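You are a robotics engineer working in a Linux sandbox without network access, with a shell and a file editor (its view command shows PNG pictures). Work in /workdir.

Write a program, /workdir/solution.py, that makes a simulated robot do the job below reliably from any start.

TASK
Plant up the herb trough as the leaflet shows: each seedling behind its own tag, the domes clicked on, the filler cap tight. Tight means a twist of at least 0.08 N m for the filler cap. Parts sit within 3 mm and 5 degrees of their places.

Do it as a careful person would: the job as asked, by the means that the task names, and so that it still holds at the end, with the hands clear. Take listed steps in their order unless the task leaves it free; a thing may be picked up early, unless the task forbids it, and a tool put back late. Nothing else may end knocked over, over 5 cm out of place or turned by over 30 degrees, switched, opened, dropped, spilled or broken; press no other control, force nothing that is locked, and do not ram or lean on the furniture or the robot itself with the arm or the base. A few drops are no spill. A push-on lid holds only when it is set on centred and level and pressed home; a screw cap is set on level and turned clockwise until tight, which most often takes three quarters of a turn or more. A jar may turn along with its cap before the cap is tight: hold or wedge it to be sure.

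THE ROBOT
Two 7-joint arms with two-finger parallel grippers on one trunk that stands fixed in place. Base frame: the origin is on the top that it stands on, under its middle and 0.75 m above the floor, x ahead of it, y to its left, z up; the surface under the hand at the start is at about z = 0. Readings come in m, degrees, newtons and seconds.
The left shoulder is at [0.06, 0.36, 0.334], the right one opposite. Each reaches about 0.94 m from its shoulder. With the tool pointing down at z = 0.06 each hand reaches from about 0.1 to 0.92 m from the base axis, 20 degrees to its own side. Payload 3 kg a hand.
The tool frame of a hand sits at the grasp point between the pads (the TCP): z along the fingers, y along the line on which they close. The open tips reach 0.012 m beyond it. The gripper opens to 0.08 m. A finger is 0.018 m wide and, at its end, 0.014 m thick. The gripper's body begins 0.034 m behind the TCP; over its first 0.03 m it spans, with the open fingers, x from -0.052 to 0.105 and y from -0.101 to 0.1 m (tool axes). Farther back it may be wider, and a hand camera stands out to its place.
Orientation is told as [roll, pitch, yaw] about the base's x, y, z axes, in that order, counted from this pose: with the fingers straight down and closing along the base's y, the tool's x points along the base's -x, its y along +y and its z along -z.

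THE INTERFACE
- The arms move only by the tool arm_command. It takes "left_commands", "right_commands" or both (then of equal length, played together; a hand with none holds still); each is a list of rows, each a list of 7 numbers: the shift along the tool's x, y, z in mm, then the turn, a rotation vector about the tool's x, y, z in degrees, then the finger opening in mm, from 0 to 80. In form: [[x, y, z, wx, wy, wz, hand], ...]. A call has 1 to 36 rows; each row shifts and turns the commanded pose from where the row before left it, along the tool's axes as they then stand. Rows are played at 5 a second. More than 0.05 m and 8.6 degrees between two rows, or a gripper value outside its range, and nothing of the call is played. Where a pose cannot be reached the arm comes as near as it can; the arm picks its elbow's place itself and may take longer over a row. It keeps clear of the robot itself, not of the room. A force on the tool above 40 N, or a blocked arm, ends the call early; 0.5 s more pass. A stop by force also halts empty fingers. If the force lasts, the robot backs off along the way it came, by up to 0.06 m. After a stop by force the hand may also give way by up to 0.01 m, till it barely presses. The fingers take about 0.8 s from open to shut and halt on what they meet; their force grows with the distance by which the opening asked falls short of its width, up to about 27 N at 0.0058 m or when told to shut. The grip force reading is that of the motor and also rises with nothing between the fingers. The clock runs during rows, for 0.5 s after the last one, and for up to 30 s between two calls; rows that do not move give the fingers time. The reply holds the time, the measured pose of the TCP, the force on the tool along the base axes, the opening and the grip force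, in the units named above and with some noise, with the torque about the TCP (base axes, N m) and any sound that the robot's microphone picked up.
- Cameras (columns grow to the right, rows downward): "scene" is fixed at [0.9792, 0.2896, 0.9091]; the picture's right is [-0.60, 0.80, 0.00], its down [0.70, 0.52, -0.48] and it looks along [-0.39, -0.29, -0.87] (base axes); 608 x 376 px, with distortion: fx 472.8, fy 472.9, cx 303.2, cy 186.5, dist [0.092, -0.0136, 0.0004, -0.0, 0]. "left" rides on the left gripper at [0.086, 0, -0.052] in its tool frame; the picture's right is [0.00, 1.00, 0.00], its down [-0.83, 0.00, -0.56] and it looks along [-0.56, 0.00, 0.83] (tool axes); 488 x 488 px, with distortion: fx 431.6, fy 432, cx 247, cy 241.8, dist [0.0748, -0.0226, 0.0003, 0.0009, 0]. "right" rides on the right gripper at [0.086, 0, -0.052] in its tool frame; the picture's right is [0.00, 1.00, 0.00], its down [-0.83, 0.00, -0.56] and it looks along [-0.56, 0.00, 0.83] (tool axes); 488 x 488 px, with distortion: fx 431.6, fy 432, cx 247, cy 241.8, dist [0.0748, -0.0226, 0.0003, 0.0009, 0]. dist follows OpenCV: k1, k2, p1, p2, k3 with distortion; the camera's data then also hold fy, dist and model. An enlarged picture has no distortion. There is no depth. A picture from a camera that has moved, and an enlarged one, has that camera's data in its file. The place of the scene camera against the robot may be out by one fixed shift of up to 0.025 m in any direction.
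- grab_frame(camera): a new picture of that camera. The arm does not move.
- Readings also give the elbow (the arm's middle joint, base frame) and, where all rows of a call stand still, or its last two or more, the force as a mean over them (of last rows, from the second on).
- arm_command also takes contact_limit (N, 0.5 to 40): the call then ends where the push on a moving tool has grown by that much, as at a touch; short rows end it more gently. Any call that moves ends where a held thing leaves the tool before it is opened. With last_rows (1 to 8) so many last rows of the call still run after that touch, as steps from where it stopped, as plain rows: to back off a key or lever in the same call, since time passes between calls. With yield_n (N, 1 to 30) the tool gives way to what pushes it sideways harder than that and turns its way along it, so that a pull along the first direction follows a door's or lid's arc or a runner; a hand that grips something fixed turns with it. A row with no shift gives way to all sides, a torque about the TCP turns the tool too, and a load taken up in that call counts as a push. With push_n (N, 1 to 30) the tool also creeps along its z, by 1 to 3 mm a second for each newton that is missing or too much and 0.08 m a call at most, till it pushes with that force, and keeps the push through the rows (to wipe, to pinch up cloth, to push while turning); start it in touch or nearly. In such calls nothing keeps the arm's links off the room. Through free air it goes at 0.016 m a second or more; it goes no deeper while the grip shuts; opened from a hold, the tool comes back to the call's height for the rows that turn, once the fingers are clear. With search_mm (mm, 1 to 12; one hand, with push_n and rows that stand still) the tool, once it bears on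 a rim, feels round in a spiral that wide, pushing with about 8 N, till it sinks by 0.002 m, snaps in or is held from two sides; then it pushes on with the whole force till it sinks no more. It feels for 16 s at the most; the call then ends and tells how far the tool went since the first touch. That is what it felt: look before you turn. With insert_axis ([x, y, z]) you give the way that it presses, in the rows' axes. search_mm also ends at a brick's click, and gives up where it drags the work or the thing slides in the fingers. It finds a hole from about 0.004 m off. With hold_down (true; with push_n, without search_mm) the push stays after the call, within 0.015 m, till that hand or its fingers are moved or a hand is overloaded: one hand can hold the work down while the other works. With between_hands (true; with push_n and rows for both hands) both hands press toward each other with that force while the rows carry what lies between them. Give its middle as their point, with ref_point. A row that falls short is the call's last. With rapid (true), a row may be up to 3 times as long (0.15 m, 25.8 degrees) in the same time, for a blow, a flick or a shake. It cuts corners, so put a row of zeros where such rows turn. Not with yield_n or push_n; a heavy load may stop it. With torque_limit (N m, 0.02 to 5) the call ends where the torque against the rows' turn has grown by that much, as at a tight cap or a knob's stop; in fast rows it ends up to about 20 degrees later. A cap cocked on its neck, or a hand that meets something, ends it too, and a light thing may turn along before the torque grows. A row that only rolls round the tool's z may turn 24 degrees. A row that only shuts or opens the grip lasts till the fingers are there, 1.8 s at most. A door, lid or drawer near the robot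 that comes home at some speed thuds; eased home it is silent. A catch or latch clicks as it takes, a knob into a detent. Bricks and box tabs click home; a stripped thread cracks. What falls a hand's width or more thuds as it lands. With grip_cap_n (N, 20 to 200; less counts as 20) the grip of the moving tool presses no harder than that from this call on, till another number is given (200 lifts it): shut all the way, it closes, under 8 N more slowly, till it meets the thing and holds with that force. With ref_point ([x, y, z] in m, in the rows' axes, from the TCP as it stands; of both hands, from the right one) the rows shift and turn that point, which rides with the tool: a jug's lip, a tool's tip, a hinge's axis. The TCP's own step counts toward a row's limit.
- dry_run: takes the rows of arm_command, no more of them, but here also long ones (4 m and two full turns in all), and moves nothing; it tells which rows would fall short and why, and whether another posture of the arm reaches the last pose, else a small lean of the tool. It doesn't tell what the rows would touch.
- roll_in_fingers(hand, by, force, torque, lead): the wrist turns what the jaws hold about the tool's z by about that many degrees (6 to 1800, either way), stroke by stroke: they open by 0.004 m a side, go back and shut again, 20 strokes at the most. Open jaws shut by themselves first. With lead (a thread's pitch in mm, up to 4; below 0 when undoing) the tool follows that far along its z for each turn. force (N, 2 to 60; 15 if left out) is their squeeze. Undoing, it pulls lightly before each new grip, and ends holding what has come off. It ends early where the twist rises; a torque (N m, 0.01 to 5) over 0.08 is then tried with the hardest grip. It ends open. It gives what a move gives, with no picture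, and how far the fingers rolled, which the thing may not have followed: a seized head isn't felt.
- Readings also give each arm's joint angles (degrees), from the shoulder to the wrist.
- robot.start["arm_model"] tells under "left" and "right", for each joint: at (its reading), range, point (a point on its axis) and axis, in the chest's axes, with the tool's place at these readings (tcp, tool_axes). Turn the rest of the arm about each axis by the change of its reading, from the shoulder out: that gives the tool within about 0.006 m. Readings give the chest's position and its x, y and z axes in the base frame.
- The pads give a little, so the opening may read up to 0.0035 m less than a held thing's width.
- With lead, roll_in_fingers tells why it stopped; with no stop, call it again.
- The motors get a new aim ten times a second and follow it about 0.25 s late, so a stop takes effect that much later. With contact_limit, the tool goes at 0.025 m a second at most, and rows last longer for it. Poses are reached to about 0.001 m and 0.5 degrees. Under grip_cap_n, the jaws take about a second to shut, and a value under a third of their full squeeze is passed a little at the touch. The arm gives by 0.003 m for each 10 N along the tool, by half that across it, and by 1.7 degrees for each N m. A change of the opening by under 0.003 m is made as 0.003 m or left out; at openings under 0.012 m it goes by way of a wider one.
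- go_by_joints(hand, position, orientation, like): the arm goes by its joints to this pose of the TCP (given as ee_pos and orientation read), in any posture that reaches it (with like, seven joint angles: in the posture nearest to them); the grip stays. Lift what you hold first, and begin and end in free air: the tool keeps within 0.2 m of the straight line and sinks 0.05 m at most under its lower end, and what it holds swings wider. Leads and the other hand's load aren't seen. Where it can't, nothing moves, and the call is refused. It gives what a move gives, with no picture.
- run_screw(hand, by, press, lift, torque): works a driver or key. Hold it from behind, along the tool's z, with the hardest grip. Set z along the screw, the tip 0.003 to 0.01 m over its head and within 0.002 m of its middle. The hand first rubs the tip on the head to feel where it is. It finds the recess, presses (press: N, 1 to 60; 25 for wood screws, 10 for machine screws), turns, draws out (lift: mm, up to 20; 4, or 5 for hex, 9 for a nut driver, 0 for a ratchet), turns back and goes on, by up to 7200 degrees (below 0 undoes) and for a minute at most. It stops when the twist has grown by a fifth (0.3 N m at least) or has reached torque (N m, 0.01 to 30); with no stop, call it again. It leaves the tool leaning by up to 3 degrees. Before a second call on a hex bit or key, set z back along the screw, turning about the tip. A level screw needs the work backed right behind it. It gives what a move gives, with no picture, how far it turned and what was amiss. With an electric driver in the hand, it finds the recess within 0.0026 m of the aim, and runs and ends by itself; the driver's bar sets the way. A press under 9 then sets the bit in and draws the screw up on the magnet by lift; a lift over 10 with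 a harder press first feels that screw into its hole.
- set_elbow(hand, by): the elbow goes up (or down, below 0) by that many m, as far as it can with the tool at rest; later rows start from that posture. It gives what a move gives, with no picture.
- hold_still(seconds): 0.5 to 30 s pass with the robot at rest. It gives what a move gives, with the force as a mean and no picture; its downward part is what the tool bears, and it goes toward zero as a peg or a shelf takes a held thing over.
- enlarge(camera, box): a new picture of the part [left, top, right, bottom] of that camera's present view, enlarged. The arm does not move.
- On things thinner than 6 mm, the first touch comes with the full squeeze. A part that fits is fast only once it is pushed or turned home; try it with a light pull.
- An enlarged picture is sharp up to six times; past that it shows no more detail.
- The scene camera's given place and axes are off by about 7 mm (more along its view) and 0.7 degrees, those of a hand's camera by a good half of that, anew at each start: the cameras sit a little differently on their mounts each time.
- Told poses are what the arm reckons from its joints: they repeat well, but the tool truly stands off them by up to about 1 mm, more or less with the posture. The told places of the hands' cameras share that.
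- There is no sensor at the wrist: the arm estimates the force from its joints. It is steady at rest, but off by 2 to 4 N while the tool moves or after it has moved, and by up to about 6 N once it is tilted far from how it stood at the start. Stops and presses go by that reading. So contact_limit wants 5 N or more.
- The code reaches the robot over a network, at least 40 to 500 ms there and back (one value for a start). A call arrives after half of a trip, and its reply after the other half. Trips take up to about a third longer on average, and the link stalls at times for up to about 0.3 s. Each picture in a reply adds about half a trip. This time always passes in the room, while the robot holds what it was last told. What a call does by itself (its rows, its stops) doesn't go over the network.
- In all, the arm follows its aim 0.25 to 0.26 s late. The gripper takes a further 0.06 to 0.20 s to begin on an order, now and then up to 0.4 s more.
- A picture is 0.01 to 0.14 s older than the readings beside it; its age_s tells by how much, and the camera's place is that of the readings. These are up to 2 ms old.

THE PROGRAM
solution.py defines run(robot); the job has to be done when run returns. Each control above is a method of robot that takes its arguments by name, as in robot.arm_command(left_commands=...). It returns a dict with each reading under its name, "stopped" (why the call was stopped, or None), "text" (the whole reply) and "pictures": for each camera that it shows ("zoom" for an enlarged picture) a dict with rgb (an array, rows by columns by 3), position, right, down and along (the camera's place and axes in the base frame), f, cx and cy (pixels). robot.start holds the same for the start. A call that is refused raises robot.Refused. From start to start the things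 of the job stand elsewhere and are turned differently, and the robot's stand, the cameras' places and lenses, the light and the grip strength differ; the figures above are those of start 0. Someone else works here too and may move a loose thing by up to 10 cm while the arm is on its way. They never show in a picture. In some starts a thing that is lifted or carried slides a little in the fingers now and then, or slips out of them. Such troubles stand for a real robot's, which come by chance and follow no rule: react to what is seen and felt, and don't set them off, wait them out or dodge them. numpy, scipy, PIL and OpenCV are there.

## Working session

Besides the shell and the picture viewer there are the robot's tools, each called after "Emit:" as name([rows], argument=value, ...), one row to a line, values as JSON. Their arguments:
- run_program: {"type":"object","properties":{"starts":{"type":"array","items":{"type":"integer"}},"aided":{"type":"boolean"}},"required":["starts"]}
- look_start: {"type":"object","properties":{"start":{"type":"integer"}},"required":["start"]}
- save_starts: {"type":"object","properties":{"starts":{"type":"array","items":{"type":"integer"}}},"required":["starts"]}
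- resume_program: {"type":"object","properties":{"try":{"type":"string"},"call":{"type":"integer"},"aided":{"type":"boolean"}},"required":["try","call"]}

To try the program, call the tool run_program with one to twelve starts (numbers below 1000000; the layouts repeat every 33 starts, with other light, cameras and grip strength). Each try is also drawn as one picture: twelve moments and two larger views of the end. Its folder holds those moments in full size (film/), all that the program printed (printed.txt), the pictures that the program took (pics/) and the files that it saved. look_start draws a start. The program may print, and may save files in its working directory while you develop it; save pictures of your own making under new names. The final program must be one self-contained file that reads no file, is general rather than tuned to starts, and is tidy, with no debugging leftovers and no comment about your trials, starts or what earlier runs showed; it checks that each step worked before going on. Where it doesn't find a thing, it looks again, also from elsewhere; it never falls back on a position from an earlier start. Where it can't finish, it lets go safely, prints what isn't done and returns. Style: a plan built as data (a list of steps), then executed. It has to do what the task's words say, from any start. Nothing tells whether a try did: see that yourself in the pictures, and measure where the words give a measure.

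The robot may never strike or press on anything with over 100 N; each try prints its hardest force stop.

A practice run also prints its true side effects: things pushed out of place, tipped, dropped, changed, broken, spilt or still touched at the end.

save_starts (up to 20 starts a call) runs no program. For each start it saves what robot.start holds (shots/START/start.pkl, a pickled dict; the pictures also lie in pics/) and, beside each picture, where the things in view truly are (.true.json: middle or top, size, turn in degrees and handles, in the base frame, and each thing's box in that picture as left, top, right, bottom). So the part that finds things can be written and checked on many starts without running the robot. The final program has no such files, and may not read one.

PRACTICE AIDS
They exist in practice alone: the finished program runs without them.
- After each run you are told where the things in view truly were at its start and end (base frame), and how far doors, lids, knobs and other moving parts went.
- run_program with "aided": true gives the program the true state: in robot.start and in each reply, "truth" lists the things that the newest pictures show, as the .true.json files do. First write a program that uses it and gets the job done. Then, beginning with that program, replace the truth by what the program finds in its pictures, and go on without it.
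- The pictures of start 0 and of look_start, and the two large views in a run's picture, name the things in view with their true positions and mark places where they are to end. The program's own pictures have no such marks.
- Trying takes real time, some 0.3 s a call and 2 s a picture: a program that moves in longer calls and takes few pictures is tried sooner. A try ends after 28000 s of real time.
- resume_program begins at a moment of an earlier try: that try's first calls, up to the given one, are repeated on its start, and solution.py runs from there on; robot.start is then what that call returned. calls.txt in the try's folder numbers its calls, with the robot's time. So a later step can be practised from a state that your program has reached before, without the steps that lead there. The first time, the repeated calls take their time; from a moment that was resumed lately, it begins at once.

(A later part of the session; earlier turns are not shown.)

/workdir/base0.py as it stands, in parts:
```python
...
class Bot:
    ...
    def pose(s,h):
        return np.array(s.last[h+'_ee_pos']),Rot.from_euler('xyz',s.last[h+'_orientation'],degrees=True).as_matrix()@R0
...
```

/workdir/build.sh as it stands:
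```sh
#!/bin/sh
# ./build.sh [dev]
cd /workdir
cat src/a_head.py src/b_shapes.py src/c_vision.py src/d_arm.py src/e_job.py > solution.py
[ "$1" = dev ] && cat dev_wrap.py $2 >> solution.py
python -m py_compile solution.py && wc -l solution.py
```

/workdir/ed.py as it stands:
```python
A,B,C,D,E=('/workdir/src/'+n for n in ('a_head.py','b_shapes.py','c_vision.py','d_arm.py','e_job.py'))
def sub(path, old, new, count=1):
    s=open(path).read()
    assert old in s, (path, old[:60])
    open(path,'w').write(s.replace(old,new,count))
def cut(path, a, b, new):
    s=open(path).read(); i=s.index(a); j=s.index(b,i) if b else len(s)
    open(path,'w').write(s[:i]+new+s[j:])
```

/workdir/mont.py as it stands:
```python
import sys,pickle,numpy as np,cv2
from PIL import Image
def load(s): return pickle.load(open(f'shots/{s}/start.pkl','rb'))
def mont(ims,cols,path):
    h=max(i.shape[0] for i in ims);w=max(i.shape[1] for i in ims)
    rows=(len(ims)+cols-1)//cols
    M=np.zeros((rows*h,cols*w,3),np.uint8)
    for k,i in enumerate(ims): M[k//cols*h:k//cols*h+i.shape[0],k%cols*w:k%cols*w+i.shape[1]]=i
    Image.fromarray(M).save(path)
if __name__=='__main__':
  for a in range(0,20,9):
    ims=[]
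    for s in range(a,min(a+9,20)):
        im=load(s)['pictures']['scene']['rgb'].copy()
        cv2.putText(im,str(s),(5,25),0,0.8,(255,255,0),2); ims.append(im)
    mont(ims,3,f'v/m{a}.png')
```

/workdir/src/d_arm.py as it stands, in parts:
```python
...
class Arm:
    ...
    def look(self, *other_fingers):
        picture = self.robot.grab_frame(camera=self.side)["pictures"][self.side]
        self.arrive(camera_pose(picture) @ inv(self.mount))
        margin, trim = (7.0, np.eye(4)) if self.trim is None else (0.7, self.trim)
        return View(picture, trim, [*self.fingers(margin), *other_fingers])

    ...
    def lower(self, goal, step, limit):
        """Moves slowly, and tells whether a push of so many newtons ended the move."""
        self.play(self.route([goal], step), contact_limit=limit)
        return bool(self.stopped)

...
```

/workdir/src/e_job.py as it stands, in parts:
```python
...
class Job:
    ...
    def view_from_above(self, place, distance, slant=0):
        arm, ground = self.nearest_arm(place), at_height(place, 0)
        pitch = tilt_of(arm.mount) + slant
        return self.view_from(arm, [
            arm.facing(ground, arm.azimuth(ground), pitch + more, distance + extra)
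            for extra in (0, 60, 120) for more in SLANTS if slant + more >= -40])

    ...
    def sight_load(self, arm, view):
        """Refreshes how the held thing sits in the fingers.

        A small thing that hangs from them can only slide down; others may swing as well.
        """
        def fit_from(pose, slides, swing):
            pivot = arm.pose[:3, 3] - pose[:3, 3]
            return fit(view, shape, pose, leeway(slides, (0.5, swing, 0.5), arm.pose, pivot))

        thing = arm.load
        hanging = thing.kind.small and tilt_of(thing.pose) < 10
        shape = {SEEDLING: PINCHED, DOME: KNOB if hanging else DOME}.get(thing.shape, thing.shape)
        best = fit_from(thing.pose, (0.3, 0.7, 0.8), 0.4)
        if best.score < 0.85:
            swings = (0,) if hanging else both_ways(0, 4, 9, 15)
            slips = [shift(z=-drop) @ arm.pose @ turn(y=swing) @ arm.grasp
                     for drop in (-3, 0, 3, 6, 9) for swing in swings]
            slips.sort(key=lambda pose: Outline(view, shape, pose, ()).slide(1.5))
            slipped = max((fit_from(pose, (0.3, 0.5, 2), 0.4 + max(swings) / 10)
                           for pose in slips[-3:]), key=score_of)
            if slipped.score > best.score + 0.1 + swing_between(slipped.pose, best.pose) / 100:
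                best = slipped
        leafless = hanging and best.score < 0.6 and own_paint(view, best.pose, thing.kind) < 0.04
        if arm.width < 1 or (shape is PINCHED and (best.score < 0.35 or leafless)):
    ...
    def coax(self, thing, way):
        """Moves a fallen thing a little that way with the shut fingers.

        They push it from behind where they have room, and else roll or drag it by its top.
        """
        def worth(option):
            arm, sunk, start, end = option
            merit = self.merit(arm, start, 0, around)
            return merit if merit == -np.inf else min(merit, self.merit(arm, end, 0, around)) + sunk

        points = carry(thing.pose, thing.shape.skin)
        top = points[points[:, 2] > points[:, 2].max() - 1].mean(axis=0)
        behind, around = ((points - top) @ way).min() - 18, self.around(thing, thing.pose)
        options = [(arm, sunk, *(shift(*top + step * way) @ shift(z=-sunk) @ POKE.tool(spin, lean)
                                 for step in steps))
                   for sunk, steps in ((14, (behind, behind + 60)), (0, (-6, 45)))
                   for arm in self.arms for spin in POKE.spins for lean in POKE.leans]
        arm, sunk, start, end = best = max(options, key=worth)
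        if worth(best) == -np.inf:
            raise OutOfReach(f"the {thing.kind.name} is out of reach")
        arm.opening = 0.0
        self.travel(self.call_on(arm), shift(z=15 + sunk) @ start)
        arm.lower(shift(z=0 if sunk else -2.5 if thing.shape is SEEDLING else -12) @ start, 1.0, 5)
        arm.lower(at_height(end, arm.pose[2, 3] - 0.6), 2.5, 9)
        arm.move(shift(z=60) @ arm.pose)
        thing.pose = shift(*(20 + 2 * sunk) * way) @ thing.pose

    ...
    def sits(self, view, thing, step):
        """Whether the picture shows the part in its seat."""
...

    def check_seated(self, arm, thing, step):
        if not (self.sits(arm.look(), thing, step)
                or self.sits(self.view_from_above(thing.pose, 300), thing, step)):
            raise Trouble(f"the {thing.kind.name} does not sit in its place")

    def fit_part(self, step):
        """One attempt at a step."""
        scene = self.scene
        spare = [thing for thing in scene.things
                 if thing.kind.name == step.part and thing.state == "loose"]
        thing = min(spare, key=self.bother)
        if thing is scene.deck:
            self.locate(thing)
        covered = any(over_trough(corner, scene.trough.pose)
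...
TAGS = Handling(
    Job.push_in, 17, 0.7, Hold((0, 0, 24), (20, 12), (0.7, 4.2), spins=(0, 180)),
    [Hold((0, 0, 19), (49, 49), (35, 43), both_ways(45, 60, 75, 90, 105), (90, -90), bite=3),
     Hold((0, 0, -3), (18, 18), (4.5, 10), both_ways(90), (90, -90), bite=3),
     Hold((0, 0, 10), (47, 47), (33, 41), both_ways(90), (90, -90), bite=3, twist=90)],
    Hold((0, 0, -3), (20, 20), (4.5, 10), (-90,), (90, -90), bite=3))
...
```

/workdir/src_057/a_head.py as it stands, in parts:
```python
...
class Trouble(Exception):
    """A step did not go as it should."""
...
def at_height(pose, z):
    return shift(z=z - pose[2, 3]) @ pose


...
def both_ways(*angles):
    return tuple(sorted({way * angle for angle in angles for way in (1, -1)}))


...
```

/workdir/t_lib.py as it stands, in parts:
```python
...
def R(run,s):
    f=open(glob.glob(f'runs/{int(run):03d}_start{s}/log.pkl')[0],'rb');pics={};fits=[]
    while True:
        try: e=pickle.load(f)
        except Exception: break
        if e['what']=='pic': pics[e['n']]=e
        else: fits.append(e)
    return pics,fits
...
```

```bash
cd /workdir && cat dev_wrap.py; cat x_cfg.py | head -80; cat res.sh
```

```text
# ---- development wrapper
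import pickle, time, traceback, builtins
np.set_printoptions(precision=1, suppress=True, linewidth=200)
_f = open('log.txt', 'w'); _D = dict(n=0, quiet=0, truth={}, t0=time.time(), t=0); _P = open('log.pkl', 'wb')
def _log(*a): _f.write(' '.join(map(str, a)) + '\n'); _f.flush()
def print(*a): _log('PRINT', *a); builtins.print(_D['n'], *a)
def _ps(p): return f'{p[:3,3]} y{yaw_of(p):.1f} l{lean_and_yaw(p)[0][:2]}'
class _Robot:
    def __init__(s, r): s.r = r; s.start = r.start; s.Refused = r.Refused
    def __getattr__(s, name):
        def call(**k):
            _D['n'] += 1
            try: r = getattr(s.r, name)(**k)
            except Exception as e: _log('   ', _D['n'], name, 'REFUSED', e); raise
            side = k.get('hand') or k.get('camera') or ('left' if 'left_commands' in k else 'right')
            if name == 'dry_run': _log('   ', _D['n'], 'dry', r['text']); return r
            _D['t'] = r.get('time', _D['t'])
            if r.get('pictures'): _D['truth'] = r.get('truth') or []; _D['pic'] = _D['n']
            if name == 'arm_command' or name not in ('grab_frame', 'enlarge'):
                ex = [l for l in r['text'].split('\n') if not l.startswith(('left_', 'right_', 'time', 'chest')) and l.strip() and 'truth' not in l and 'joints allow' not in l]
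                _log('   ', _D['n'], name[:4], side[0], len(k.get(side + '_commands', '')), {a: b for a, b in k.items() if 'commands' not in a} or '', np.array(r[side + '_ee_pos']) * 1000, np.array(r[side + '_orientation']), 'F', np.array(r[side + '_contact_force']), 'w%.1f g%.1f j%.0f' % (r[side + '_grip_width'] * 1000, r[side + '_grip_force'], r[side + '_joint angles'][2]), ' | '.join(ex)[:300], *([r[side + '_elbow'], r[side + '_joint angles']] if 'forearm' in r['text'] or 'blocked' in r['text'] else []))
            return r
        return call
_look = Arm.look
def _look2(arm, *a, **k):
    v = _look(arm, *a, **k); v.n = _D['n']
    pic = dict(v.picture); pic['rgb'] = cv2.imencode('.png', pic['rgb'])[1]
    pickle.dump(dict(what='pic', n=v.n, side=arm.side, pic=pic, pose=arm.pose, width=arm.width, trim=arm.trim, truth=_D['truth'], things=[(t.kind.name, _sn(t.shape), t.pose, t.state) for t in _D['job'].scene.things]), _P); _P.flush()
    if arm.load: _log('  held', v.n, _tr(arm.load.shape, arm.load.pose))
    return v
Arm.look = _look2
def _sn(shape):
    for k in KINDS.values():
        if shape is k.shape: return k.name
        if shape is k.standing: return k.name + '+'
    return 'rack' if shape is RACK else 'pinched' if shape is PINCHED else 'knob'
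def _tr(shape, pose):
    shape = {PINCHED: SEEDLING, KNOB: DOME}.get(shape, shape)
    word = _sn(shape).strip('+').split()[-1].replace('pot', 'wick')
    c = carry(pose, KINDS[_sn(shape).strip('+')].shape.middle) if _sn(shape) not in ('?', 'rack') else pose[:3, 3]
    q = [t for t in _D['truth'] if word in t['name'] and 'leaflet' not in t['name']]
    if not q: return ''
    t = min(q, key=lambda t: norm(c - np.array(t['centre']) * 1000))
    return f"ERR {c - np.array(t['centre']) * 1000} ty{t['yaw']:.0f} tt{t['tilt']}"
_fit = fit
def fit(view, shape, guess, prior, others=(), reach=0.0, more_views=()):
    s = _fit(view, shape, guess, prior, others, reach, more_views)
    if not _D['quiet']:
        _log('  fit', getattr(view, 'n', 0), _sn(shape), '%.2f %.2f n%d' % (s.score, s.outline.seen, len(s.outline.points)), _ps(s.pose), 'd', (s.pose - guess)[:3, 3], _tr(shape, s.pose))
        pickle.dump(dict(what='fit', n=getattr(view, 'n', 0), shape=_sn(shape), guess=guess, prior=prior, reach=reach, others=[(_sn(o.shape), o.pose) for o in others], pose=s.pose, score=s.score, ctx=_D.get('ctx')), _P)
    return s
def _wrap(cls, name, quiet=False, after=None):
    f = getattr(cls, name)
    def g(self, *a, **k):
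        _log('>', name, *[x.part + str(x.seat) if isinstance(x, Step) else x.kind.name if isinstance(x, Thing) else x.side if isinstance(x, Arm) else f'{x.arm.side} {x.thing.kind.name} at{x.hold.at[2]} lean{180 - tilt_of(x.grasp):.0f}' for x in a if isinstance(x, (Step, Thing, Arm, Grip))], 't%.0f r%.0f' % (_D['t'], time.time() - _D['t0']))
        _D['quiet'] += quiet; old = _D.get('ctx'); _D['ctx'] = name
        try: r = f(self, *a, **k)
        finally: _D['quiet'] -= quiet; _D['ctx'] = old
        if after: after(self, r)
        return r
    setattr(cls, name, g)
def _scene(sc, r):
    last = _D.setdefault('last', {})
    for t in sc.things:
        o = last.get(t)
        if (o is None) != (t.pose is None) or (o is not None and t.state == 'loose' and norm(o - t.pose) > 12): _log('  scene', t.kind.name, None if t.pose is None else _ps(t.pose))
        last[t] = t.pose
    if sc.missing(): _log('  missing', [t.kind.name for t in sc.missing()])
_wrap(Scene, 'take_in', True, _scene)
_wrap(Job, 'calibrate', after=lambda j, r: _log('  trims', [None if a.trim is None else (a.trim[:3, 3], turn_of(a.trim).round(2).tolist()) for a in j.arms]))
for _n in ('fit_part', 'choose', 'pick', 'make_room', 'put_back', 'hand_over', 'set_down', 'set_in', 'check_seated', 'recover', 'sight_load', 'inspect', 'coax'):
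    if hasattr(Job, _n): _wrap(Job, _n)
_init = Job.__init__
def _init2(self, r): _D['job'] = self; _init(self, r)
Job.__init__ = _init2
_play = Arm.play
def _play2(arm, poses, **k):
    _play(arm, poses, **k)
    if 0: _log('  off', (arm.pose - poses[-1])[:3, 3], turn_of(arm.pose @ inv(poses[-1])))
Arm.play = _play2
import io
def _statics():
    d = {'k' + n: k for n, k in KINDS.items()}
    d.update({'s' + n: k.shape for n, k in KINDS.items()}); d.update({'t' + n: k.standing for n, k in KINDS.items() if k.standing}); d['rack'] = RACK
    return d
class _Pk(pickle.Pickler):
    def persistent_id(s, o):
        if isinstance(o, (Kind, Shape)): return next(n for n, v in _statics().items() if v is o)
class _Up(pickle.Unpickler):
    def persistent_load(s, n): return _statics()[n]
_carry_out = Job.carry_out
def _save(job, step, name=None):
    i = [k for k, s in enumerate(PLAN) if s is step][0]
    st = dict(job.robot.start); st['pictures'] = {k: {a: b for a, b in p.items() if a != 'rgb'} for k, p in st['pictures'].items()}
    with open(f'state{name or i}.pkl', 'wb') as f:
        _Pk(f).dump(dict(i=i, n=_D['n'], drops=dict(_D.get('drops', {})), start=st, things=[vars(t) for t in job.scene.things], scene={k: list(v.values()) if k == 'sites' else v for k, v in vars(job.scene).items() if k not in ('things', 'trough', 'deck', 'leaflet')}, arms={s: {k: v for k, v in vars(a).items() if k not in ('robot', 'hold')} for s, a in enumerate(job.arms)}))
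    return i
_fit_part = Job.fit_part
def _fit_part2(job, step): _save(job, step, f"c{_D['n']}"); _log('SAVE', f"c{_D['n']}"); return _fit_part(job, step)
Job.fit_part = _fit_part2
def _carry2(job, step):
    i = _save(job, step)
    _log('STEP', i, step.part, 'call', _D['n'], 't%.0f r%.0f' % (_D['t'], time.time() - _D['t0']))
    if i > _D.get('stop', 99): raise SystemError('dev stop')
    return _carry_out(job, step)
Job.carry_out = _carry2
_run = run
def _resume(robot, blob):
    s = _Up(io.BytesIO(blob)).load(); robot.start = s['start']; _D['n'] = s['n']; _D['drops'] = s.get('drops', {}) if 'redrop' not in _D else _D['redrop']
    job = Job(robot)
    while len(job.scene.things) < len(s['things']): job.scene.things.append(Thing(None, None))
    for t, v in zip(job.scene.things, s['things']): vars(t).update(v)
    vars(job.scene).update(s['scene']); job.scene.sites = dict(zip(job.scene.things, job.scene.sites))
    for k, v in s['arms'].items(): vars(job.arms[k]).update(v)
    if 'bareness' not in s['scene']: job.scene.take_in(*[job.view_from_above(shift(*p), 500) for p in LOOKOUTS[0][2]])
    if 'hook' in _D: return _D['hook'](job)
    print([st.part for st in itertools.dropwhile(job.carry_out, PLAN[s['i']:])]); job.withdraw()
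def run(robot):
    try: _resume(_Robot(robot), _D['blob']) if 'blob' in _D else _run(_Robot(robot))
    except Exception: _log(traceback.format_exc()); builtins.print('CRASH', traceback.format_exc().splitlines()[-1][:150])

# forced drops: _D['drops'] = {step index: tip angle}, _D['only'] = steps to run; _D['by'] = {start key: settings}
_set_in = Job.set_in
def _set_in2(job, arm, step, spin, bias):
    i = [k for k, s in enumerate(PLAN) if s is step][0]
    rng = np.random.default_rng([i, _D.get('seed', 0), int(1e4 * job.robot.start['left_ee_pos'][0])])
    if i not in _D['drops'] or rng.random() > _D.get('p', 1): return _set_in(job, arm, step, spin, bias)
    tip = _D['drops'].pop(i); share = rng.uniform(*_D.get('share', (0.05, 0.85)))
    def move(*goals):
        del arm.move
        route = arm.route(goals, 30.0, ease=True); k = int(share * len(route)); lo = max(0, k - 22)
        if lo: arm.play(route[:lo])
        route = (route[lo:] + route[-1:] * 8)[:36]; c = arm.commands(arm.pose, route)
        for row in list(c.values())[0][k - lo:k - lo + 4]: row[6] = min(80.0, float(arm.width) + tip)
        print(f'DEV DROP {i} {share:.2f}')
        arm.read(arm.robot.arm_command(**c))
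        if arm.stopped: raise Trouble(arm.stopped)
        if tip < 15: raise Trouble('dropped')
        arm.move(goals[-1])
    arm.move = move
    return _set_in(job, arm, step, spin, bias)
Job.set_in = _set_in2
_co = Job.carry_out
def _co2(job, step):
    i = [k for k, s in enumerate(PLAN) if s is step][0]
    if 'by' in _D:
        cfg = _D.pop('by')[str(list(job.robot.start['right_ee_pos']))]
        if 'blob' in _D: cfg.pop('drops')
        _D.update(cfg)
    if 'only' in _D and i not in _D['only']: return True
    return _co(job, step) or (i > 4 or i == 1) and (print('FAILED', i) or True)
Job.carry_out = _co2
ATTEMPTS = 5
_choose = Job.choose
def _choose2(job, thing, hold, targets=()):
    if _D.get('refuse', {}).get(thing.kind.name):
        _D['refuse'][thing.kind.name] -= 1; raise OutOfReach('dev')
    return _choose(job, thing, hold, targets)
Job.choose = _choose2
_set_in3 = Job.set_in
def _set_in4(job, arm, step, spin, bias):
    i = [k for k, s in enumerate(PLAN) if s is step][0]
    if not isinstance(_D['drops'].get(i), str): return _set_in3(job, arm, step, spin, bias)
    where = _D['drops'].pop(i); th = arm.load
    rng = np.random.default_rng([i, _D.get('seed', 0), int(1e4 * job.robot.start['left_ee_pos'][0])])
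    r = 0.8 * th.shape.radius + rng.uniform(0, 8)
    xy = dict(front=(rng.uniform(-110, 130), -54 - r), back=(rng.uniform(-110, 130), 54 + r), left=(138 + r, rng.uniform(-40, 40)), right=(-138 - r, rng.uniform(-40, 40)))[where]
    around = job.scene.obstacles(th); tree = KDTree(around)
    for z in range(40, 200, 2):
        for _ in range(30):
            pose = job.scene.trough.pose @ shift(*xy, z) @ turn(z=rng.uniform(0, 360)) @ turn(x=60 if th.shape is CAP else 45) @ turn(z=rng.uniform(0, 360)) @ shift(*-th.shape.middle)
            tool = pose @ inv(arm.grasp)
            if th.shape.lowest(pose) > 18 and arm.strain(tool) < .85 and job.merit(arm, tool, arm.width + 22, around) > 4 and tree.query(carry(pose, th.shape.skin))[0].min() > 4 and arm.can_reach(shift(z=70) @ tool, tool): break
        else: continue
        break
    job.travel(arm, shift(z=70) @ tool); arm.move(tool); print(f'DEV DROP {i} {where} z{z}')
    w = arm.opening; arm.grip(min(80, arm.width + 16)); arm.move(shift(z=60) @ arm.pose); arm.grip(w)
    raise Trouble('dropped')
Job.set_in = _set_in4
_D['by']={'[0.543, -0.0085, 0.3457]': {'only': (0, 8, 9, 10), 'drops': {8: 'front', 9: 'front', 10: 'left'}}, '[0.6421, -0.0959, 0.278]': {'only': (0, 8, 9, 10), 'drops': {8: 'left', 9: 'front', 10: 'front'}}, '[0.6243, -0.1151, 0.255]': {'only': (0, 1, 2, 3, 4), 'drops': {1: 'right', 3: 'back', 4: 'right'}}, '[0.5452, -0.0447, 0.2652]': {'only': (0, 1, 2, 3, 4), 'drops': {1: 'front', 3: 'right', 4: 'back'}}, '[0.6624, -0.0925, 0.3088]': {'only': (0, 2, 3, 4, 5, 6, 7), 'drops': {5: 'left', 6: 'front', 7: 'back'}}, '[0.5988, 0.0279, 0.3141]': {'only': (0, 2, 3, 4, 11, 12, 13), 'drops': {11: 'left', 12: 'back', 13: 'left'}}}
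#!/bin/sh
# res.sh run start step [stop] [extra.py]: dev build that resumes at that step
cd /workdir; d=$(ls -d runs/$(printf %03d $1)_start$2)
./build.sh dev $5
python - <<PY
import base64
b=open('$d/state$3.pkl','rb').read()
open('solution.py','a').write(f"import base64\n_D['blob']=base64.b64decode({base64.b64encode(b)!r})\n_D['stop']=${4:-99}\n")
PY
echo $d; grep "^STEP $3 " $d/log.txt
```

```bash
cd /workdir && python - <<'EOF'
from ed import *
sub(E, '''        A small thing that hangs from them can only slide down; others may swing as well.
''', '''        A small thing that hangs from them can only slide down. Others may swing as well, though
        that doesn't show on a tag whose edge is toward the camera.
''')
sub(E, '''            swings = (0,) if hanging else both_ways(0, 4, 9, 15)
''', '''            swings = (0,) if hanging or arm.hold is TAGS.fitting else both_ways(0, 4, 9, 15)
''')
cut(E, '    def check_seated(', '    def fit_part(', '''    def check_seated(self, arm, thing, step):
        """Looks at a part just set in; at a tag from aslant, as the hand sees only its edge."""
        if thing.kind.standing or not self.sits(arm.look(), thing, step):
            views = (self.view_from_above(thing.pose, 300, slant)
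                     for slant in ((-30, 25) if thing.kind.standing else (0,)))
            if not any(self.sits(view, thing, step) for view in views):
                raise Trouble(f"the {thing.kind.name} does not sit in its place")

''')
sub(E, '''        arm.lower(at_height(end, arm.pose[2, 3] - 0.6), 2.5, 9)
''', '''        arm.lower(at_height(end, arm.pose[2, 3] - (2.2 if thing.kind.standing else 0.6)), 2.5, 9)
''')
EOF
cat l3.py; python l3.py 63 6:195-310 | cut -c1-220 | head -120
```

```text
"""l3.py run start:a-b ... compact log"""
import re,sys
for a in sys.argv[2:]:
    s,r=a.split(':');lo,hi=map(int,r.split('-'));n=0;out=[];best={}
    for l in open(f'runs/{int(sys.argv[1]):03d}_start{s}/log.txt'):
        m=re.match(r'    (\d+) |  (?:fit|held) (\d+)',l)
        if m: n=int(m[1] or m[2])
        if not lo<=n<=hi or l.startswith(('  held','> take','> sight','> choose','> fit_p')) or 'every row' in l: continue
        l=re.sub(r' +',' ',l.strip()).replace('[ ','[').replace(' ]',']')
        l=re.sub(r'stopped in row (\d+) \(\w+ hand\): the force on the tool changed by as much as was asked',r'TOUCH\1',l)
        l=re.sub(r'; the commanded pose.*|stops so far: \d+| g[\d.]+| ty-?\d+| n\d+| t\d+ r\d+|\(.*, .*\)','',l).replace("{'contact_limit': ",'{').replace('arm_ ','').replace('. ',' ').replace('.]',']')
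        if l.startswith('fit'):
            m=re.match(r'fit (\d+ \D+) ([\d.]+)',l);k=m[1]
            if k in best:
                if float(m[2])>=best[k][0]: out[best[k][1]]=l;best[k][0]=float(m[2])
                continue
            best[k]=[float(m[2]),len(out)]
        out.append(l)
    print('==',a);print('\n'.join(x[:170] for x in out))
== 6:195-310
> pick right pot at45.5 lean30
196 r 11 [435.2 -332.7 114.2] [-0.4 30.5 -17] F [1.2 0 -1.3] w66.0 j2
fit 197 pot 0.99 1.00 [407.1 -323.8 5.3] y-16.4 l[0.1 -0.2] d [0 0 -0] ERR [0 0.2 -0.2] tt0
198 r 8 {8} [421.4 -329.5 86.5] [-0.3 29.9 -16.5] F [1.6 0.7 -1] w66.0 j3
fit 199 pot 0.91 1.00 [407.4 -324 5.9] y-15.8 l[-0.1 -0.5] d [0.1 -0 -0] ERR [0.2 0 0.4] tt0
200 r 6 {8} [408.8 -325.2 66.5] [-0.3 29.9 -16.5] F [2.1 1 -1.7] w66.0 j3
201 r 3 [409.1 -325.2 66.7] [-0.3 29.9 -16.5] F [2.1 0.9 -1.6] w47.3 j3
202 r 6 {30} [408.9 -325.2 88.7] [-0.3 29.9 -16.5] F [1.1 0.6 -3.8] w47.3 j3
203 r 3 [409.3 -325.4 111.6] [-0.3 29.9 -16.5] F [1.8 0.3 -1.6] w47.3 j3
fit 204 pot 0.69 0.70 [407 -325 50.4] y-16.4 l[-0.1 -0.3] d [-0.4 -0.3 -0.2] ERR [-0.2 0 0.9] tt0
206 r 20 [405.3 -190.9 146.3] [33.5 -1.5 29.3] F [1.4 0.7 -0.8] w47.3 j8
207 r 5 [405.1 -190.4 76.4] [33.5 -1.9 29.4] F [1.8 0.8 -0.5] w47.3 j10
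PRINT DEV DROP 3 back z50
208 r 3 [405.1 -190.6 76.4] [33.2 -1.9 29.4] F [2.1 0.7 -0.3] w63.2 j10
209 r 5 [405.3 -190.4 136.5] [33.2 -1.9 29.4] F [1.9 0.4 -1.5] w63.2 j9
210 r 3 [405.3 -190.3 136.4] [33.2 -1.9 29.4] F [1.8 0.4 -1.5] w0.0 j9
PRINT pot: dropped
> recover
211 r 4 [405.1 -190.6 186.1] [33.2 -1.9 29.4] F [0.6 1.1 -0.5] w0.0 j8
fit 212 pot 0.25 0.37 [432 -148.8 154.5] y15.3 l[47.2 -31.5] d [1.5 -0.5 1.1] ERR [-73.3 -3.2 121] tt0
213 r 14 [545.3 -52.6 248.6] [0 34 32.1] F [0.1 0.5 -2] w79.9 j14
fit 214 deck 1.00 0.85 [510.7 -74.8 60.7] y83.7 l[0.2 0] d [-0 0.1 -0.2] ERR [-0.3 0.2 0.7] tt0
SAVE c214
215 r 14 [561.7 -360.5 237.2] [-0.2 34.1 -0.2] F [1.4 1.5 -3.6] w79.9 j-0
scene pot [417 -150.1 16.4] y20.8 l[43 -14.4]
> inspect pot
> pick right pot at45.5 lean15
219 r 14 [532.2 -354.1 118.4] [0 15 29.4] F [0.3 0.8 0.1] w66.0 j2
fit 220 pot 0.99 1.00 [519.3 -361.7 5.7] y31.9 l[0.3 -0.4] d [0.1 0.1 -0] ERR [0.1 0.1 0.2] tt0
221 r 8 {8} [526.2 -358.7 88] [0 15 29.9] F [1.3 1.4 0.4] w66.0 j2
fit 222 pot 0.96 1.00 [519.4 -361.7 5.2] y31.0 l[0.3 -0.3] d [0.1 0.1 -0] ERR [0.3 0.1 -0.3] tt0
223 r 7 {8} [520.2 -361.7 63.4] [0 15 29.4] F [2.2 0.6 -0.4] w66.0 j1
224 r 3 [520.3 -361.7 63.6] [0 15 29.4] F [2.3 0.5 -0.4] w49.0 j1
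225 r 6 {30} [520.5 -361.6 85.1] [0 15 29.4] F [1.1 0 -1.5] w49.0 j1
226 r 3 [520.5 -361.6 108.6] [0 15 29.3] F [1 0.4 -1.2] w49.0 j2
fit 227 pot 0.76 0.81 [519.2 -362.2 50.4] y29.4 l[0.1 0.3] d [-0.5 -0.6 -2.8] ERR [-0.6 -0.2 0.9] tt0
> set_in right pot
228 r 22 [499.4 -92.6 142.5] [-0.5 14.8 53.8] F [0.5 2 -0.7] w47.9 j16
fit 229 pot 0.76 0.83 [498.8 -94.9 83.7] y53.8 l[-0.1 -0.3] d [-0.4 -0.8 -0.4] ERR [-0.4 -0.9 0.2] tt2
fit 229 deck 0.99 0.27 [510.8 -75.1 60.7] y83.7 l[0.2 0] d [0.1 -0.3 0] ERR [-0.2 -0.2 0.7] tt0
230 r 2 [502 -91.4 125.1] [0.4 14.6 54] F [1 1 -0.4] w47.9 j16
fit 231 pot 0.72 0.83 [500.7 -93 66.5] y53.9 l[0.9 0.1] d [-0.2 -0.1 -2.6] ERR [-0.3 -0.4 1] tt2
fit 231 deck 0.97 0.22 [510.9 -74.9 60.7] y83.7 l[0.2 0] d [0.1 0.2 -0] ERR [-0.1 0.1 0.7] tt0
232 r 13 {7} [501.6 -91.5 87.2] [-0.1 14.8 53.8] F [0.9 0.3 -0.1] w47.9 j14
233 r 8 {6} [502 -91.1 80.2] [-0.1 14.8 53.8] F [0.7 -0.2 1.2] w47.9 j14 TOUCH8
234 r 3 [501.1 -91.7 80] [-0.1 14.8 53.8] F [0.9 -0.3 0.6] w58.1 j14
235 r 4 [501.5 -91.4 140] [0 15.1 53.8] F [1.4 0.8 -0.2] w58.1 j16
> check_seated right pot pot
fit 236 deck 1.00 0.38 [510.9 -74.9 60.6] y83.7 l[0.2 0] d [0 0 -0] ERR [-0.1 0.1 0.6] tt0
fit 236 pot 0.90 1.00 [500.3 -93.4 21.7] y83.8 l[0.5 -0.4] d [-0.4 0.4 -0.4] ERR [0.1 0.4 0.2] tt0
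STEP 4 pot call 236
SAVE c236
237 r 12 [452.8 -128.8 237] [0.3 34.4 30.9] F [1.6 0.7 -1.5] w79.9 j15
scene pot [382.8 -154.1 14.6] y-23.2 l[66.8 -32.4]
239 r 5 [417.1 -131.9 236] [0.2 34.3 32.9] F [2 -0.2 -1.7] w79.9 j16
> inspect pot
241 r 10 [440.2 -107.3 165.2] [-0.3 55 45.2] F [1.9 1 -2.5] w79.9 j16
243 r 29 [393.1 -216.1 160] [0.5 0.4 120.5] F [1.4 -0.5 0.4] w79.9 j13
245 r 36 [377.9 -178.6 190.1] [0.3 20.3 -29.7] F [1.5 -0.1 -1.4] w79.9 j24
246 r 2 [377.4 -178.7 166.1] [0.3 20.4 -29.6] F [1.1 1.2 -0.1] w79.9 j25
248 r 23 [357.3 -192.1 273.3] [-0.1 20.2 45.3] F [2 0.8 -0.6] w79.9 j25
fit 242 pot 0.85 1.00 [383.1 -154.4 15.3] y-15.7 l[66.7 -32.9] d [-0.2 -0.3 0.6] ERR [-0.2 -0.3 -0.6] tt75
> make_room pot
PRINT pot: the pot is out of reach
> recover
250 r 3 [368.3 -180.4 320.2] [-0.2 20 45.3] F [2 1.4 0] w79.9 j25
251 r 12 [546.1 -50.5 248.8] [-0.4 34.2 32.1] F [1.1 -0.2 -1.7] w79.9 j26
fit 252 deck 1.00 0.74 [510.6 -74.7 60.7] y83.7 l[0.2 0] d [-0.3 0.2 0.1] ERR [-0.4 0.3 0.7] tt0
SAVE c252
253 go_b r 0 {'hand': 'right', 'position': [0.5456883796061938, -0.050227849280073684, 0.24915495822841666], 'orientation': [-0.390250921705807, 34.15818168197835, 32.087
254 r 9 [417.2 -131.2 235.4] [-0.3 34 32.4] F [1.7 1.2 -0.6] w79.9 j3
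> inspect pot
256 r 11 [441 -106.7 165.1] [0.7 54.6 45.6] F [1.9 0.1 -2.8] w79.9 j5
258 r 29 [392.6 -216 159.7] [0.2 -0.1 120.3] F [1.2 1 1.3] w79.9 j1
260 r 36 [377.8 -179.2 189.6] [0.1 20 -29.6] F [0.9 1.6 -1.4] w79.9 j14
261 r 2 [377.2 -179.6 166.6] [0.1 20.1 -29.6] F [1 1.5 -0.7] w79.9 j14
263 r 23 [357 -191.5 272.9] [0.1 20.3 45.5] F [0.9 0.3 0.6] w79.9 j14
fit 257 pot 0.85 1.00 [383.3 -154.2 15.9] y-33.7 l[66.8 -32.9] d [0 -0 0] ERR [0 -0.1 -0] tt75
> make_room pot
PRINT pot: the pot is out of reach
> recover
265 r 3 [368.9 -179.2 320.5] [0.1 20.3 45.5] F [1.5 0.4 -1.1] w79.9 j14
266 r 11 [545.3 -51.6 248.3] [0.2 34.7 32.3] F [1.4 0.7 -0.9] w79.9 j15
fit 267 deck 1.00 0.74 [510.6 -74.7 60.6] y83.7 l[0.2 0] d [0 0 -0.1] ERR [-0.4 0.3 0.6] tt0
SAVE c267
268 r 9 [418.1 -132 235.4] [-0.4 34.2 32.6] F [2.4 0.6 -1.1] w79.9 j16
> inspect pot
270 r 10 [439.9 -106.6 164.9] [0.1 55.1 45.5] F [2.8 0.1 -2.5] w79.9 j16
272 r 29 [393.2 -216.8 159.2] [0.2 -0.2 120.3] F [0.3 -0.6 1.3] w79.9 j13
274 r 36 [377.1 -179.7 189.1] [0 20 -29.6] F [0.5 0 -0.3] w79.9 j25
275 r 2 [377.7 -179.5 166.4] [0 20 -29.6] F [0.9 0.2 -0.1] w79.9 j25
277 go_b r 0 {'hand': 'right', 'position': [0.37770037594140726, -0.17894044411970628, 0.16635786510167577], 'orientation': [0.05947126432951679, 20.018587837770227, -29.
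278 r 23 [355.7 -191.8 272.4] [-0.2 19.9 45.2] F [1.8 0.7 -0.9] w79.9 j4
fit 271 pot 0.83 1.00 [383.2 -154.3 15.7] y-41.0 l[66.7 -32.8] d [-0.1 -0.1 -1.1] ERR [-0 -0.2 -0.2] tt75
> make_room pot
PRINT pot: the pot is out of reach
> recover
280 r 3 [367.9 -179.7 319.8] [-0.2 19.9 45.2] F [0.7 0 0] w79.9 j5
281 r 12 [544.3 -52 247.9] [0.5 34.6 32.6] F [0.4 -0.2 -1.6] w79.9 j6
fit 282 deck 1.00 0.74 [510.6 -74.6 60.5] y83.7 l[0.1 0] d [-0 0.1 -0.1] ERR [-0.4 0.4 0.5] tt0
SAVE c282
283 r 9 [419.1 -131 236.1] [-0.1 34.1 32.3] F [2.4 1.1 -1.6] w79.9 j6
> inspect pot
285 r 11 [440.9 -107 165.1] [0.5 55.2 45.7] F [0.3 -0.7 -2.9] w79.9 j8
287 r 29 [394.3 -216.1 159.9] [0.2 0.3 120.3] F [0.6 1.5 0.2] w79.9 j4
289 r 36 [378 -179.1 189.7] [0 20.3 -29.2] F [0.8 0.5 -0.5] w79.9 j16
290 r 2 [378 -179.2 166.8] [0 20.3 -29.2] F [0.5 0.3 0.7] w79.9 j16
292 r 23 [356 -191.6 273] [-0.4 19.9 44.6] F [0.8 1.6 -0.5] w79.9 j16
fit 286 pot 0.85 1.00 [383.1 -154.4 15.7] y-35.7 l[66.8 -32.9] d [-0 0 -0] ERR [-0.2 -0.3 -0.2] tt75
> make_room pot
PRINT pot: the pot is out of reach
> recover
294 r 3 [367.5 -180 320] [-0.4 19.9 44.6] F [1.5 0.8 -0.8] w79.9 j16
295 r 12 [544.4 -51.1 249.3] [0.2 34.1 32.5] F [2.3 1.3 -2] w79.9 j17
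fit 296 deck 1.00 0.75 [510.6 -74.5 60.5] y83.7 l[0.1 0] d [0 0 -0] ERR [-0.4 0.4 0.5] tt0
SAVE c296
297 r 9 [416.7 -131.7 236.6] [0.2 34.1 32.5] F [1.5 0.9 -0.3] w79.9 j18
> inspect pot
299 r 11 [441.3 -107.3 165.1] [-0.2 55.4 45.3] F [1 0.5 -1.8] w79.9 j18
```

```bash
cd /workdir && cat t_why.py; cat t_lib.py; cat t_mc.py; cat fm.py
```

```text
from t_lib import *
import sys
def why(job,thing,hold,pose=None,op=0,top=6):
    pose=thing.pose if pose is None else pose;rows=[]
    for arm,lean in itertools.product(job.arms,hold.leans):
        for spin in hold.spins or level_spins(pose):
            tool=pose@hold.tool(spin,lean);tilt=tilt_of(tool@DOWN)
            if tilt>80: continue
            rooms=[(min(clearance(p,hand_boxes(hold.openings[op]),carry(o.pose,o.shape.skin)) for p in (tool, tool @ shift(z=-25), tool @ shift(z=-55), shift(z=40) @ tool)),o.kind.name) for o in job.scene.known(thing)]
            r=min(rooms);er=arm.elbow_room(tool,job.scene.obstacles(thing))
            rows.append((min(r[0],(er-76)/3,(1.3-arm.strain(tool))*30),f"   {arm.side} at{hold.at[2]} lean{lean} strain{arm.strain(tool):.2f} tilt{tilt:.0f} low{carry(tool, BODY_CORNERS)[:, 2].min():.0f} room{r[0]:.1f} {r[1]} er{er:.0f}"))
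    for _,t in sorted(rows,reverse=True)[:top]: print(t)
if __name__=='__main__':
    run,s,c,nm=sys.argv[1:5];job=job_at(run,s,c)
    thing=max([t for t in job.scene.known() if t.kind.name==nm and t.state=='loose'],key=lambda t:tilt_of(t.pose));h=[p for p in PLAN if p.part==nm][0].handling
    print(middle_of(thing),tilt_of(thing.pose),job.scene.leaflet.pose[:3,3],[p[:2,3].round().tolist() for p in job.scene.free_spots(thing)])
    for hold in [h.passing]+list(h.shifting): why(job,thing,hold,top=3)
import pickle,time,types
exec(''.join(open('src/'+f).read() for f in ('a_head.py','b_shapes.py','c_vision.py')))
from mont import mont
np.set_printoptions(precision=2,suppress=True,linewidth=170)
def L(s,r='011'): return pickle.load(open(f'runs/{r}_start{s}/log.pkl','rb'))
SS=(0,2,5,9,13,21,22,28)
def fingers(pose,width,m):
    out=[]
    for s in(-1,1):
        y=width/2
        pts=np.vstack([box((-9-m,9+m),(y-m,y+14+m),(12+m,)),box((-12-m,12+m),(y-m,y+25+m),(-22,-34))])*(1,s,1)
        out.append(Solid(carry(pose,pts)))
    return out
def view_of(e,trim=None): return View(e['pic'],np.eye(4) if trim is None else trim,fingers(e['pose'],e['width'],8 if trim is None else 1.5))
def shape_of(n):
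    if 'leaflet' in n: return None
    for k,s in (('trough',TROUGH),('deck',DECK),('cap',CAP),('wick',POT),('seedling',SEEDLING),('dome',DOME)):
        if k in n: return s
    if 'tag' in n: return KINDS[n].standing
def true_pose(t):
    s=shape_of(t['name']);c=np.array(t['centre'])*1000
    return shift(*c)@turn(z=t['yaw'])@shift(*-s.middle)
def draw(im,sg,k=1):
    o=sg.outline
    if not len(o.points): return
    uv=o.view.project(carry(sg.pose,o.points));ok=(abs(o.misses(sg.pose))<.4+.7/o.scale)&(o.contrast>.2)
    for a,g in zip(uv,ok): cv2.circle(im,tuple(int(round(((x+.5)*k-.5)*8)) for x in a),7,(0,255,0) if g else (255,0,0),-1,cv2.LINE_AA,3)
import json
from mont import load
def start_entries(s):
    st=load(s);out=[]
    for side in('left','right'):
        r,p,y=st[side+'_orientation'];pose=shift(*(1000*np.array(st[side+'_ee_pos'])))@turn(z=y)@turn(y=p)@turn(x=r)@DOWN
        out.append(dict(tag='start',side=side,pic=st['pictures'][side],pose=pose,width=80,truth=json.load(open(f'shots/{s}/pics/000_{side}.true.json'))['things']))
    return out

def kind_of(n):
    if 'leaflet' in n: return 'leaflet'
    return {'herb trough':'trough','pot deck':'deck','wick pot':'pot','clear dome':'dome'}.get(n,n)
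from tab import T
def crop(sg,r=None,k=320,label=''):
    v=sg.outline.view;c=carry(sg.pose,sg.shape.middle);u=v.project(c[None])[0];h=(r or sg.shape.radius*1.25)*v.scale(c);z=k/2/h
    M=np.array([[z,0,k/2-u[0]*z],[0,z,k/2-u[1]*z]])
    im=cv2.warpAffine(v.picture['rgb'],M,(k,k),flags=cv2.INTER_CUBIC);o=sg.outline
    if len(o.points):
        uv=v.project(carry(sg.pose,o.points));ok=(abs(o.misses(sg.pose))<.4+.7/o.scale+o.doubts)
        for a,g,c in zip(uv,ok,o.contrast): cv2.circle(im,tuple(int(round(x*8)) for x in M@np.r_[a,1]),8,((0,255,0) if c>.25 else (0,128,255)) if g and c>.1 else (255,0,0),-1,cv2.LINE_AA,3)
    cv2.putText(im,f'{label} {sg.score:.2f} {o.seen:.2f}',(3,14),0,.45,(255,255,0),1);return im
import glob
def R(run,s):
    f=open(glob.glob(f'runs/{int(run):03d}_start{s}/log.pkl')[0],'rb');pics={};fits=[]
    while True:
        try: e=pickle.load(f)
        except Exception: break
        if e['what']=='pic': pics[e['n']]=e
        else: fits.append(e)
    return pics,fits
def SH(n): return KNOB if n=='knob' else PINCHED if n in('?','pinched') else RACK if n=='rack' else KINDS[n[:-1]].standing if n.endswith('+') else KINDS[n].shape
def V(e):
    p=dict(e['pic']);p['rgb']=cv2.imdecode(p['rgb'],1)
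    return View(p,np.eye(4) if e['trim'] is None else e['trim'],fingers(e['pose'],e['width'],7 if e['trim'] is None else .7))
def OT(f): return [Thing(None,SH(n),p) for n,p in f['others']]
def refit(pics,f): return fit(V(pics[f['n']]),SH(f['shape']),f['guess'],f['prior'],OT(f),f['reach'])
def climb(mk,par,cases,steps=(.4,.2,.2,.1)):
    def val(p):
        sh=mk(**p);tot=0
        for v,g,pr,o in cases:
            s=fit(v,sh,g,pr,o);m=s.outline.misses(s.pose)
            tot+=np.mean(np.clip(s.outline.contrast/.3,0,1)*np.exp(-(m/(.3+s.outline.doubts/2))**2))
        return tot/len(cases)
    best=val(par);print(best)
    for st in steps:
        for k in par:
            for d in(st,-st):
                moved=False
                while True:
                    q={**par,k:round(par[k]+d,2)};b=val(q)
                    if b<=best+5e-4: break
                    par,best,moved=q,b,True
                if moved: break
        print(round(best,3),par)
    return mk(**par)
exec(open('src/d_arm.py').read()+open('src/e_job.py').read())
def held_test(run,s,quiet=False):
    pics,fits=R(run,s);seen=set();out=[];arm=None
    for f in fits:
        if f['ctx']=='sight_load' and f['n'] not in seen:
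            seen.add(f['n']);e=pics[f['n']];nm=[t for t in e['things'] if t[3]=='held'][0][0]
            if arm is None or arm.load is None or arm.load.kind.name!=nm or f['n']-last>6 or e['side']!=pics[last]['side']: arm=types.SimpleNamespace(grasp=inv(e['pose'])@f['guess'],load=Thing(KINDS[nm],KINDS[nm].shape))
            arm.pose=e['pose'];arm.width=e['width'];last=f['n'];v=V(e);arm.load.pose=arm.pose@arm.grasp
            try: Job.sight_load(types.SimpleNamespace(scene=Scene()),arm,v)
            except Trouble as t: out.append((f['n'],nm,None,0,None));continue
            c=carry(arm.load.pose,arm.load.shape.middle);q=[t for t in e['truth'] if kind_of(t['name'])==nm]
            err=min([c-np.array(t['centre'])*1000 for t in q],key=norm) if q else np.zeros(3)
            sg=fit(v,PINCHED if arm.load.shape is SEEDLING else arm.load.shape,arm.load.pose,leeway(.01,.01))
            out.append((f['n'],nm,err,sg.score,sg))
    return out
import io
def _statics():
    d = {'k' + n: k for n, k in KINDS.items()}
    d.update({'s' + n: k.shape for n, k in KINDS.items()}); d.update({'t' + n: k.standing for n, k in KINDS.items() if k.standing}); d['rack'] = RACK
    return d
class _Up(pickle.Unpickler):
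    def persistent_load(s, n): return _statics()[n]
def job_at(run,s,i,n=None):
    st=_Up(open(f'runs/{int(run):03d}_start{s}/state{i}.pkl','rb')).load()
    robot=types.SimpleNamespace(start=st['start'],Refused=KeyboardInterrupt,dry_run=lambda **k:{'text':''})
    job=Job(robot);job.call_on=lambda a:a
    while len(job.scene.things)<len(st['things']): job.scene.things.append(Thing(None,None))
    for t,v in zip(job.scene.things,st['things']): vars(t).update(v)
    vars(job.scene).update(st['scene']); job.scene.sites = dict(zip(job.scene.things, job.scene.sites))
    for k,v in st['arms'].items(): vars(job.arms[{'left':0,'right':1}.get(k,k)]).update(v)
    if n:
        e=R(run,s)[0];e=e[min(k for k in e if k>=n)]
        for t,v in zip(job.scene.things,e['things']): t.shape,t.pose,t.state=SH(v[1]),v[2],v[3]
    return job
"""t_mc.py step n : planner coverage for fallen things"""
from t_lib import *
import re,sys,collections
from multiprocessing import Pool
by={}
for f in sorted(glob.glob('runs/05[36]*/state13.pkl')):
    run,s=map(int,re.match(r'runs/(\d+)_start(\d+)',f).groups());by[s%33]=(run,s)
KEYS=sorted(by)
def case(i,seed):
    rng=np.random.default_rng([i,seed]);run,s=by[KEYS[seed%len(KEYS)]]
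    job=job_at(run,s,i);sc=job.scene;st=PLAN[i]
    for a in job.arms: a.trim=np.eye(4);a.hold=None;a.load=None
    th=min([t for t in sc.things if t.kind.name==st.part and t.state=='loose'],key=job.bother)
    a,b=th.pose[:2,3].copy(),job.seat(st)[:2,3];sc.vacate(th);sh=th.shape
    tree=KDTree(sc.obstacles(th))
    def free(p):
        pts=carry(p,sh.skin)
        if tree.query(pts)[0].min()<2.2: return False
        return not any(np.all(carry(inv(o.pose),pts[::20])@so.faces[:,:3].T+so.faces[:,3]<0,axis=1).any() for o in sc.known(th) for so in o.shape.solids)
    while True:
        p=a+(b-a)*rng.uniform(0,1);v=rng.normal(0,55,2)+40*(b-a)/norm(b-a)
        lying=sh.laid(turn(z=rng.uniform(0,360))@sh.fallen@shift(*-sh.middle),4)
        if not free(shift(*p)@lying): continue
        for k in span(0,1,2/norm(v)):
            if not free(shift(*(p+k*v))@lying): break
            th.pose=shift(*(p+k*v))@lying
        if middle_of(th)[0]<700: return job,th,st
def pickable(job,th,pose,hold):
    tools=[hold.tool(sp,l) for l in hold.leans for sp in hold.spins or level_spins(pose)]
    return any(m>-np.inf for arm in job.arms for m,_ in job.approaches(arm,th,pose,tools,hold.openings[0]))
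class Moved(Exception): pass
def stop(*a): raise Moved
def verdict(job,th,h):
    r=''.join(c for c,hold in zip('FP0123456',[h.fitting,h.passing,*h.shifting]) if pickable(job,th,th.pose,hold))
    if r: return r
    job.travel=stop;job.shunned=[]
    r='!'
    for way in job.ways_out(th,h.shifting):
        try: job.coax(th,way)
        except Moved: return 'c'
        except OutOfReach: r='?'
    return r
def one(x):
    job,th,st=case(*x);h=st.handling;t0=time.time()
    r=verdict(job,th,h)
    if r in '!?':
        near=[o for o in job.scene.known(th) if o.state=='loose' and o.kind.small and o.shape is not o.kind.standing and apart(o.pose,th.pose)<140]
        for o in near: o.pose=None
        if near:
            r=verdict(job,th,h);r=r if r in '!?' else 'n'
    return x,r,middle_of(th).round(),time.time()-t0
if __name__=='__main__':
    cv2.setNumThreads(1)
    with Pool(2) as p:
        for i in sys.argv[2:]:
            res=p.map(one,[(int(i),k) for k in range(int(sys.argv[1]))],1)
            print(PLAN[int(i)].part,collections.Counter(r[1][0] for r in res),'max t %.0f'%max(r[3] for r in res))
            print('   ',' '.join(f'{r[0][1]}{r[1]}' for r in res if r[1] in '!?'),flush=True)
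"""fm.py run start t0 t1 : pictures of a plain run between two robot times"""
import sys,glob,cv2,re
from mont import mont
d=f'runs/{int(sys.argv[1]):03d}_start{sys.argv[2]}';fs=sorted(f for f in glob.glob(d+'/pics/*.png') if '/000_' not in f)
g=[l.split() for l in open(d+'/calls.txt') if 'grab_frame' in l];print(len(fs),len(g));ims=[]
for f,(n,t,*_) in zip(fs,g):
    if any(float(a)<=float(t)<=float(b) for a,b in zip(sys.argv[3::2],sys.argv[4::2])):
        im=cv2.resize(cv2.imread(f)[...,::-1],(220,220),interpolation=cv2.INTER_AREA);cv2.putText(im,f'{n} {t}s',(3,14),0,.5,(255,255,0),1);ims.append(im)
mont(ims,8,'v/a.png')
```

```bash
cd /workdir && ls runs/063_start6 runs/063_start6/film | head -60
```

```text
runs/063_start6:
calls.txt
film
film.png
log.pkl
log.txt
pics
printed.txt
solution.py
state0.pkl
state1.pkl
state2.pkl
state3.pkl
state4.pkl
statec166.pkl
statec191.pkl
statec21.pkl
statec214.pkl
statec236.pkl
statec252.pkl
statec267.pkl
statec282.pkl
statec296.pkl
statec53.pkl
statec90.pkl

runs/063_start6/film:
00_0s.png
01_52s.png
02_93s.png
03_122s.png
04_158s.png
05_208s.png
06_263s.png
07_332s.png
08_432s.png
09_564s.png
10_707s.png
11_872s.png
```

```bash
cd /workdir && python t_why.py 63 6 c252 pot; python t_why.py 63 7 $(ls runs/063_start7 | grep statec | sed 's/state//;s/.pkl//' | sort -k1.2n | tail -1) pot; python - <<'EOF'
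from t_lib import *
ims=[]
for s,ns in ((6,(240,242,249)),(7,None)):
    pics,f=R(63,s)
    if ns is None: ns=sorted(pics)[-6:-3]
    for n in ns:
        n=min(k for k in pics if k>=n)
        im=cv2.imdecode(pics[n]['pic']['rgb'],1); cv2.putText(im,f'{s} {n}',(3,14),0,.5,(255,255,0),1); ims.append(im)
mont(ims,3,'v/a.png')
EOF
```

```text
[ 371.76 -177.3    22.45] 74.35718790320709 [244.04 -88.77  -0.03] [[520.0, -460.0], [480.0, -420.0], [600.0, -400.0], [620.0, -340.0], [440.0, -360.0], [670.0, -110.0], [670.0, -50.0], [470.0, -310.0], [670.0, 10.0], [390.0, 90.0], [390.0, 30.0], [390.0, -30.0], [390.0, -90.0], [610.0, -210.0], [620.0, -80.0], [390.0, -210.0]]
   right at9 lean-105 strain1.24 tilt31 low2 room-17.6 pot er91
   left at9 lean-105 strain0.01 tilt31 low2 room-17.6 pot er99
   right at9 lean-90 strain1.25 tilt16 low33 room-19.9 leaflet er67
   right at45.5 lean0 strain1.14 tilt74 low-13 room-21.7 leaflet er60
   left at45.5 lean0 strain1.61 tilt74 low-13 room-21.7 leaflet er50
   right at45.5 lean0 strain0.79 tilt74 low-68 room-21.9 leaflet er60
   right at10 lean-60 strain1.13 tilt25 low12 room-9.6 leaflet er55
   left at10 lean-60 strain0.20 tilt25 low12 room-9.6 leaflet er94
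   right at10 lean75 strain0.10 tilt21 low17 room-16.1 trough er99
   right at17 lean75 strain0.12 tilt21 low19 room-9.6 leaflet er96
   right at17 lean-75 strain1.18 tilt21 low19 room-9.6 leaflet er96
   left at17 lean75 strain1.18 tilt21 low19 room-9.6 leaflet er122
[ 490.09 -158.38   26.52] 60.37428742897435 [191.18   8.2    0.  ] [[470.0, -320.0], [410.0, -290.0], [510.0, -270.0], [450.0, -250.0], [640.0, 10.0], [630.0, 120.0], [350.0, -130.0], [350.0, -70.0], [630.0, -50.0], [350.0, -10.0], [350.0, 50.0], [350.0, 110.0], [610.0, 60.0], [600.0, -100.0]]
   right at9 lean-90 strain0.29 tilt36 low-3 room-8.1 trough er102
   left at9 lean-90 strain0.33 tilt36 low-3 room-8.1 trough er91
   right at9 lean-105 strain0.31 tilt49 low-32 room-12.9 trough er81
   right at45.5 lean30 strain0.56 tilt34 low21 room-3.7 deck er190
   right at45.5 lean-30 strain0.20 tilt34 low28 room-3.7 deck er190
   right at45.5 lean45 strain0.54 tilt23 low37 room-3.9 deck er190
   right at10 lean60 strain0.49 tilt19 low24 room-6.0 trough er190
   right at10 lean-60 strain0.25 tilt19 low24 room-6.0 trough er190
   left at10 lean60 strain0.35 tilt19 low24 room-6.0 trough er138
   right at17 lean-75 strain0.26 tilt25 low21 room-7.2 trough er150
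   left at17 lean-75 strain0.35 tilt25 low21 room-7.2 trough er132
   right at17 lean75 strain0.47 tilt25 low21 room-7.2 trough er150
```

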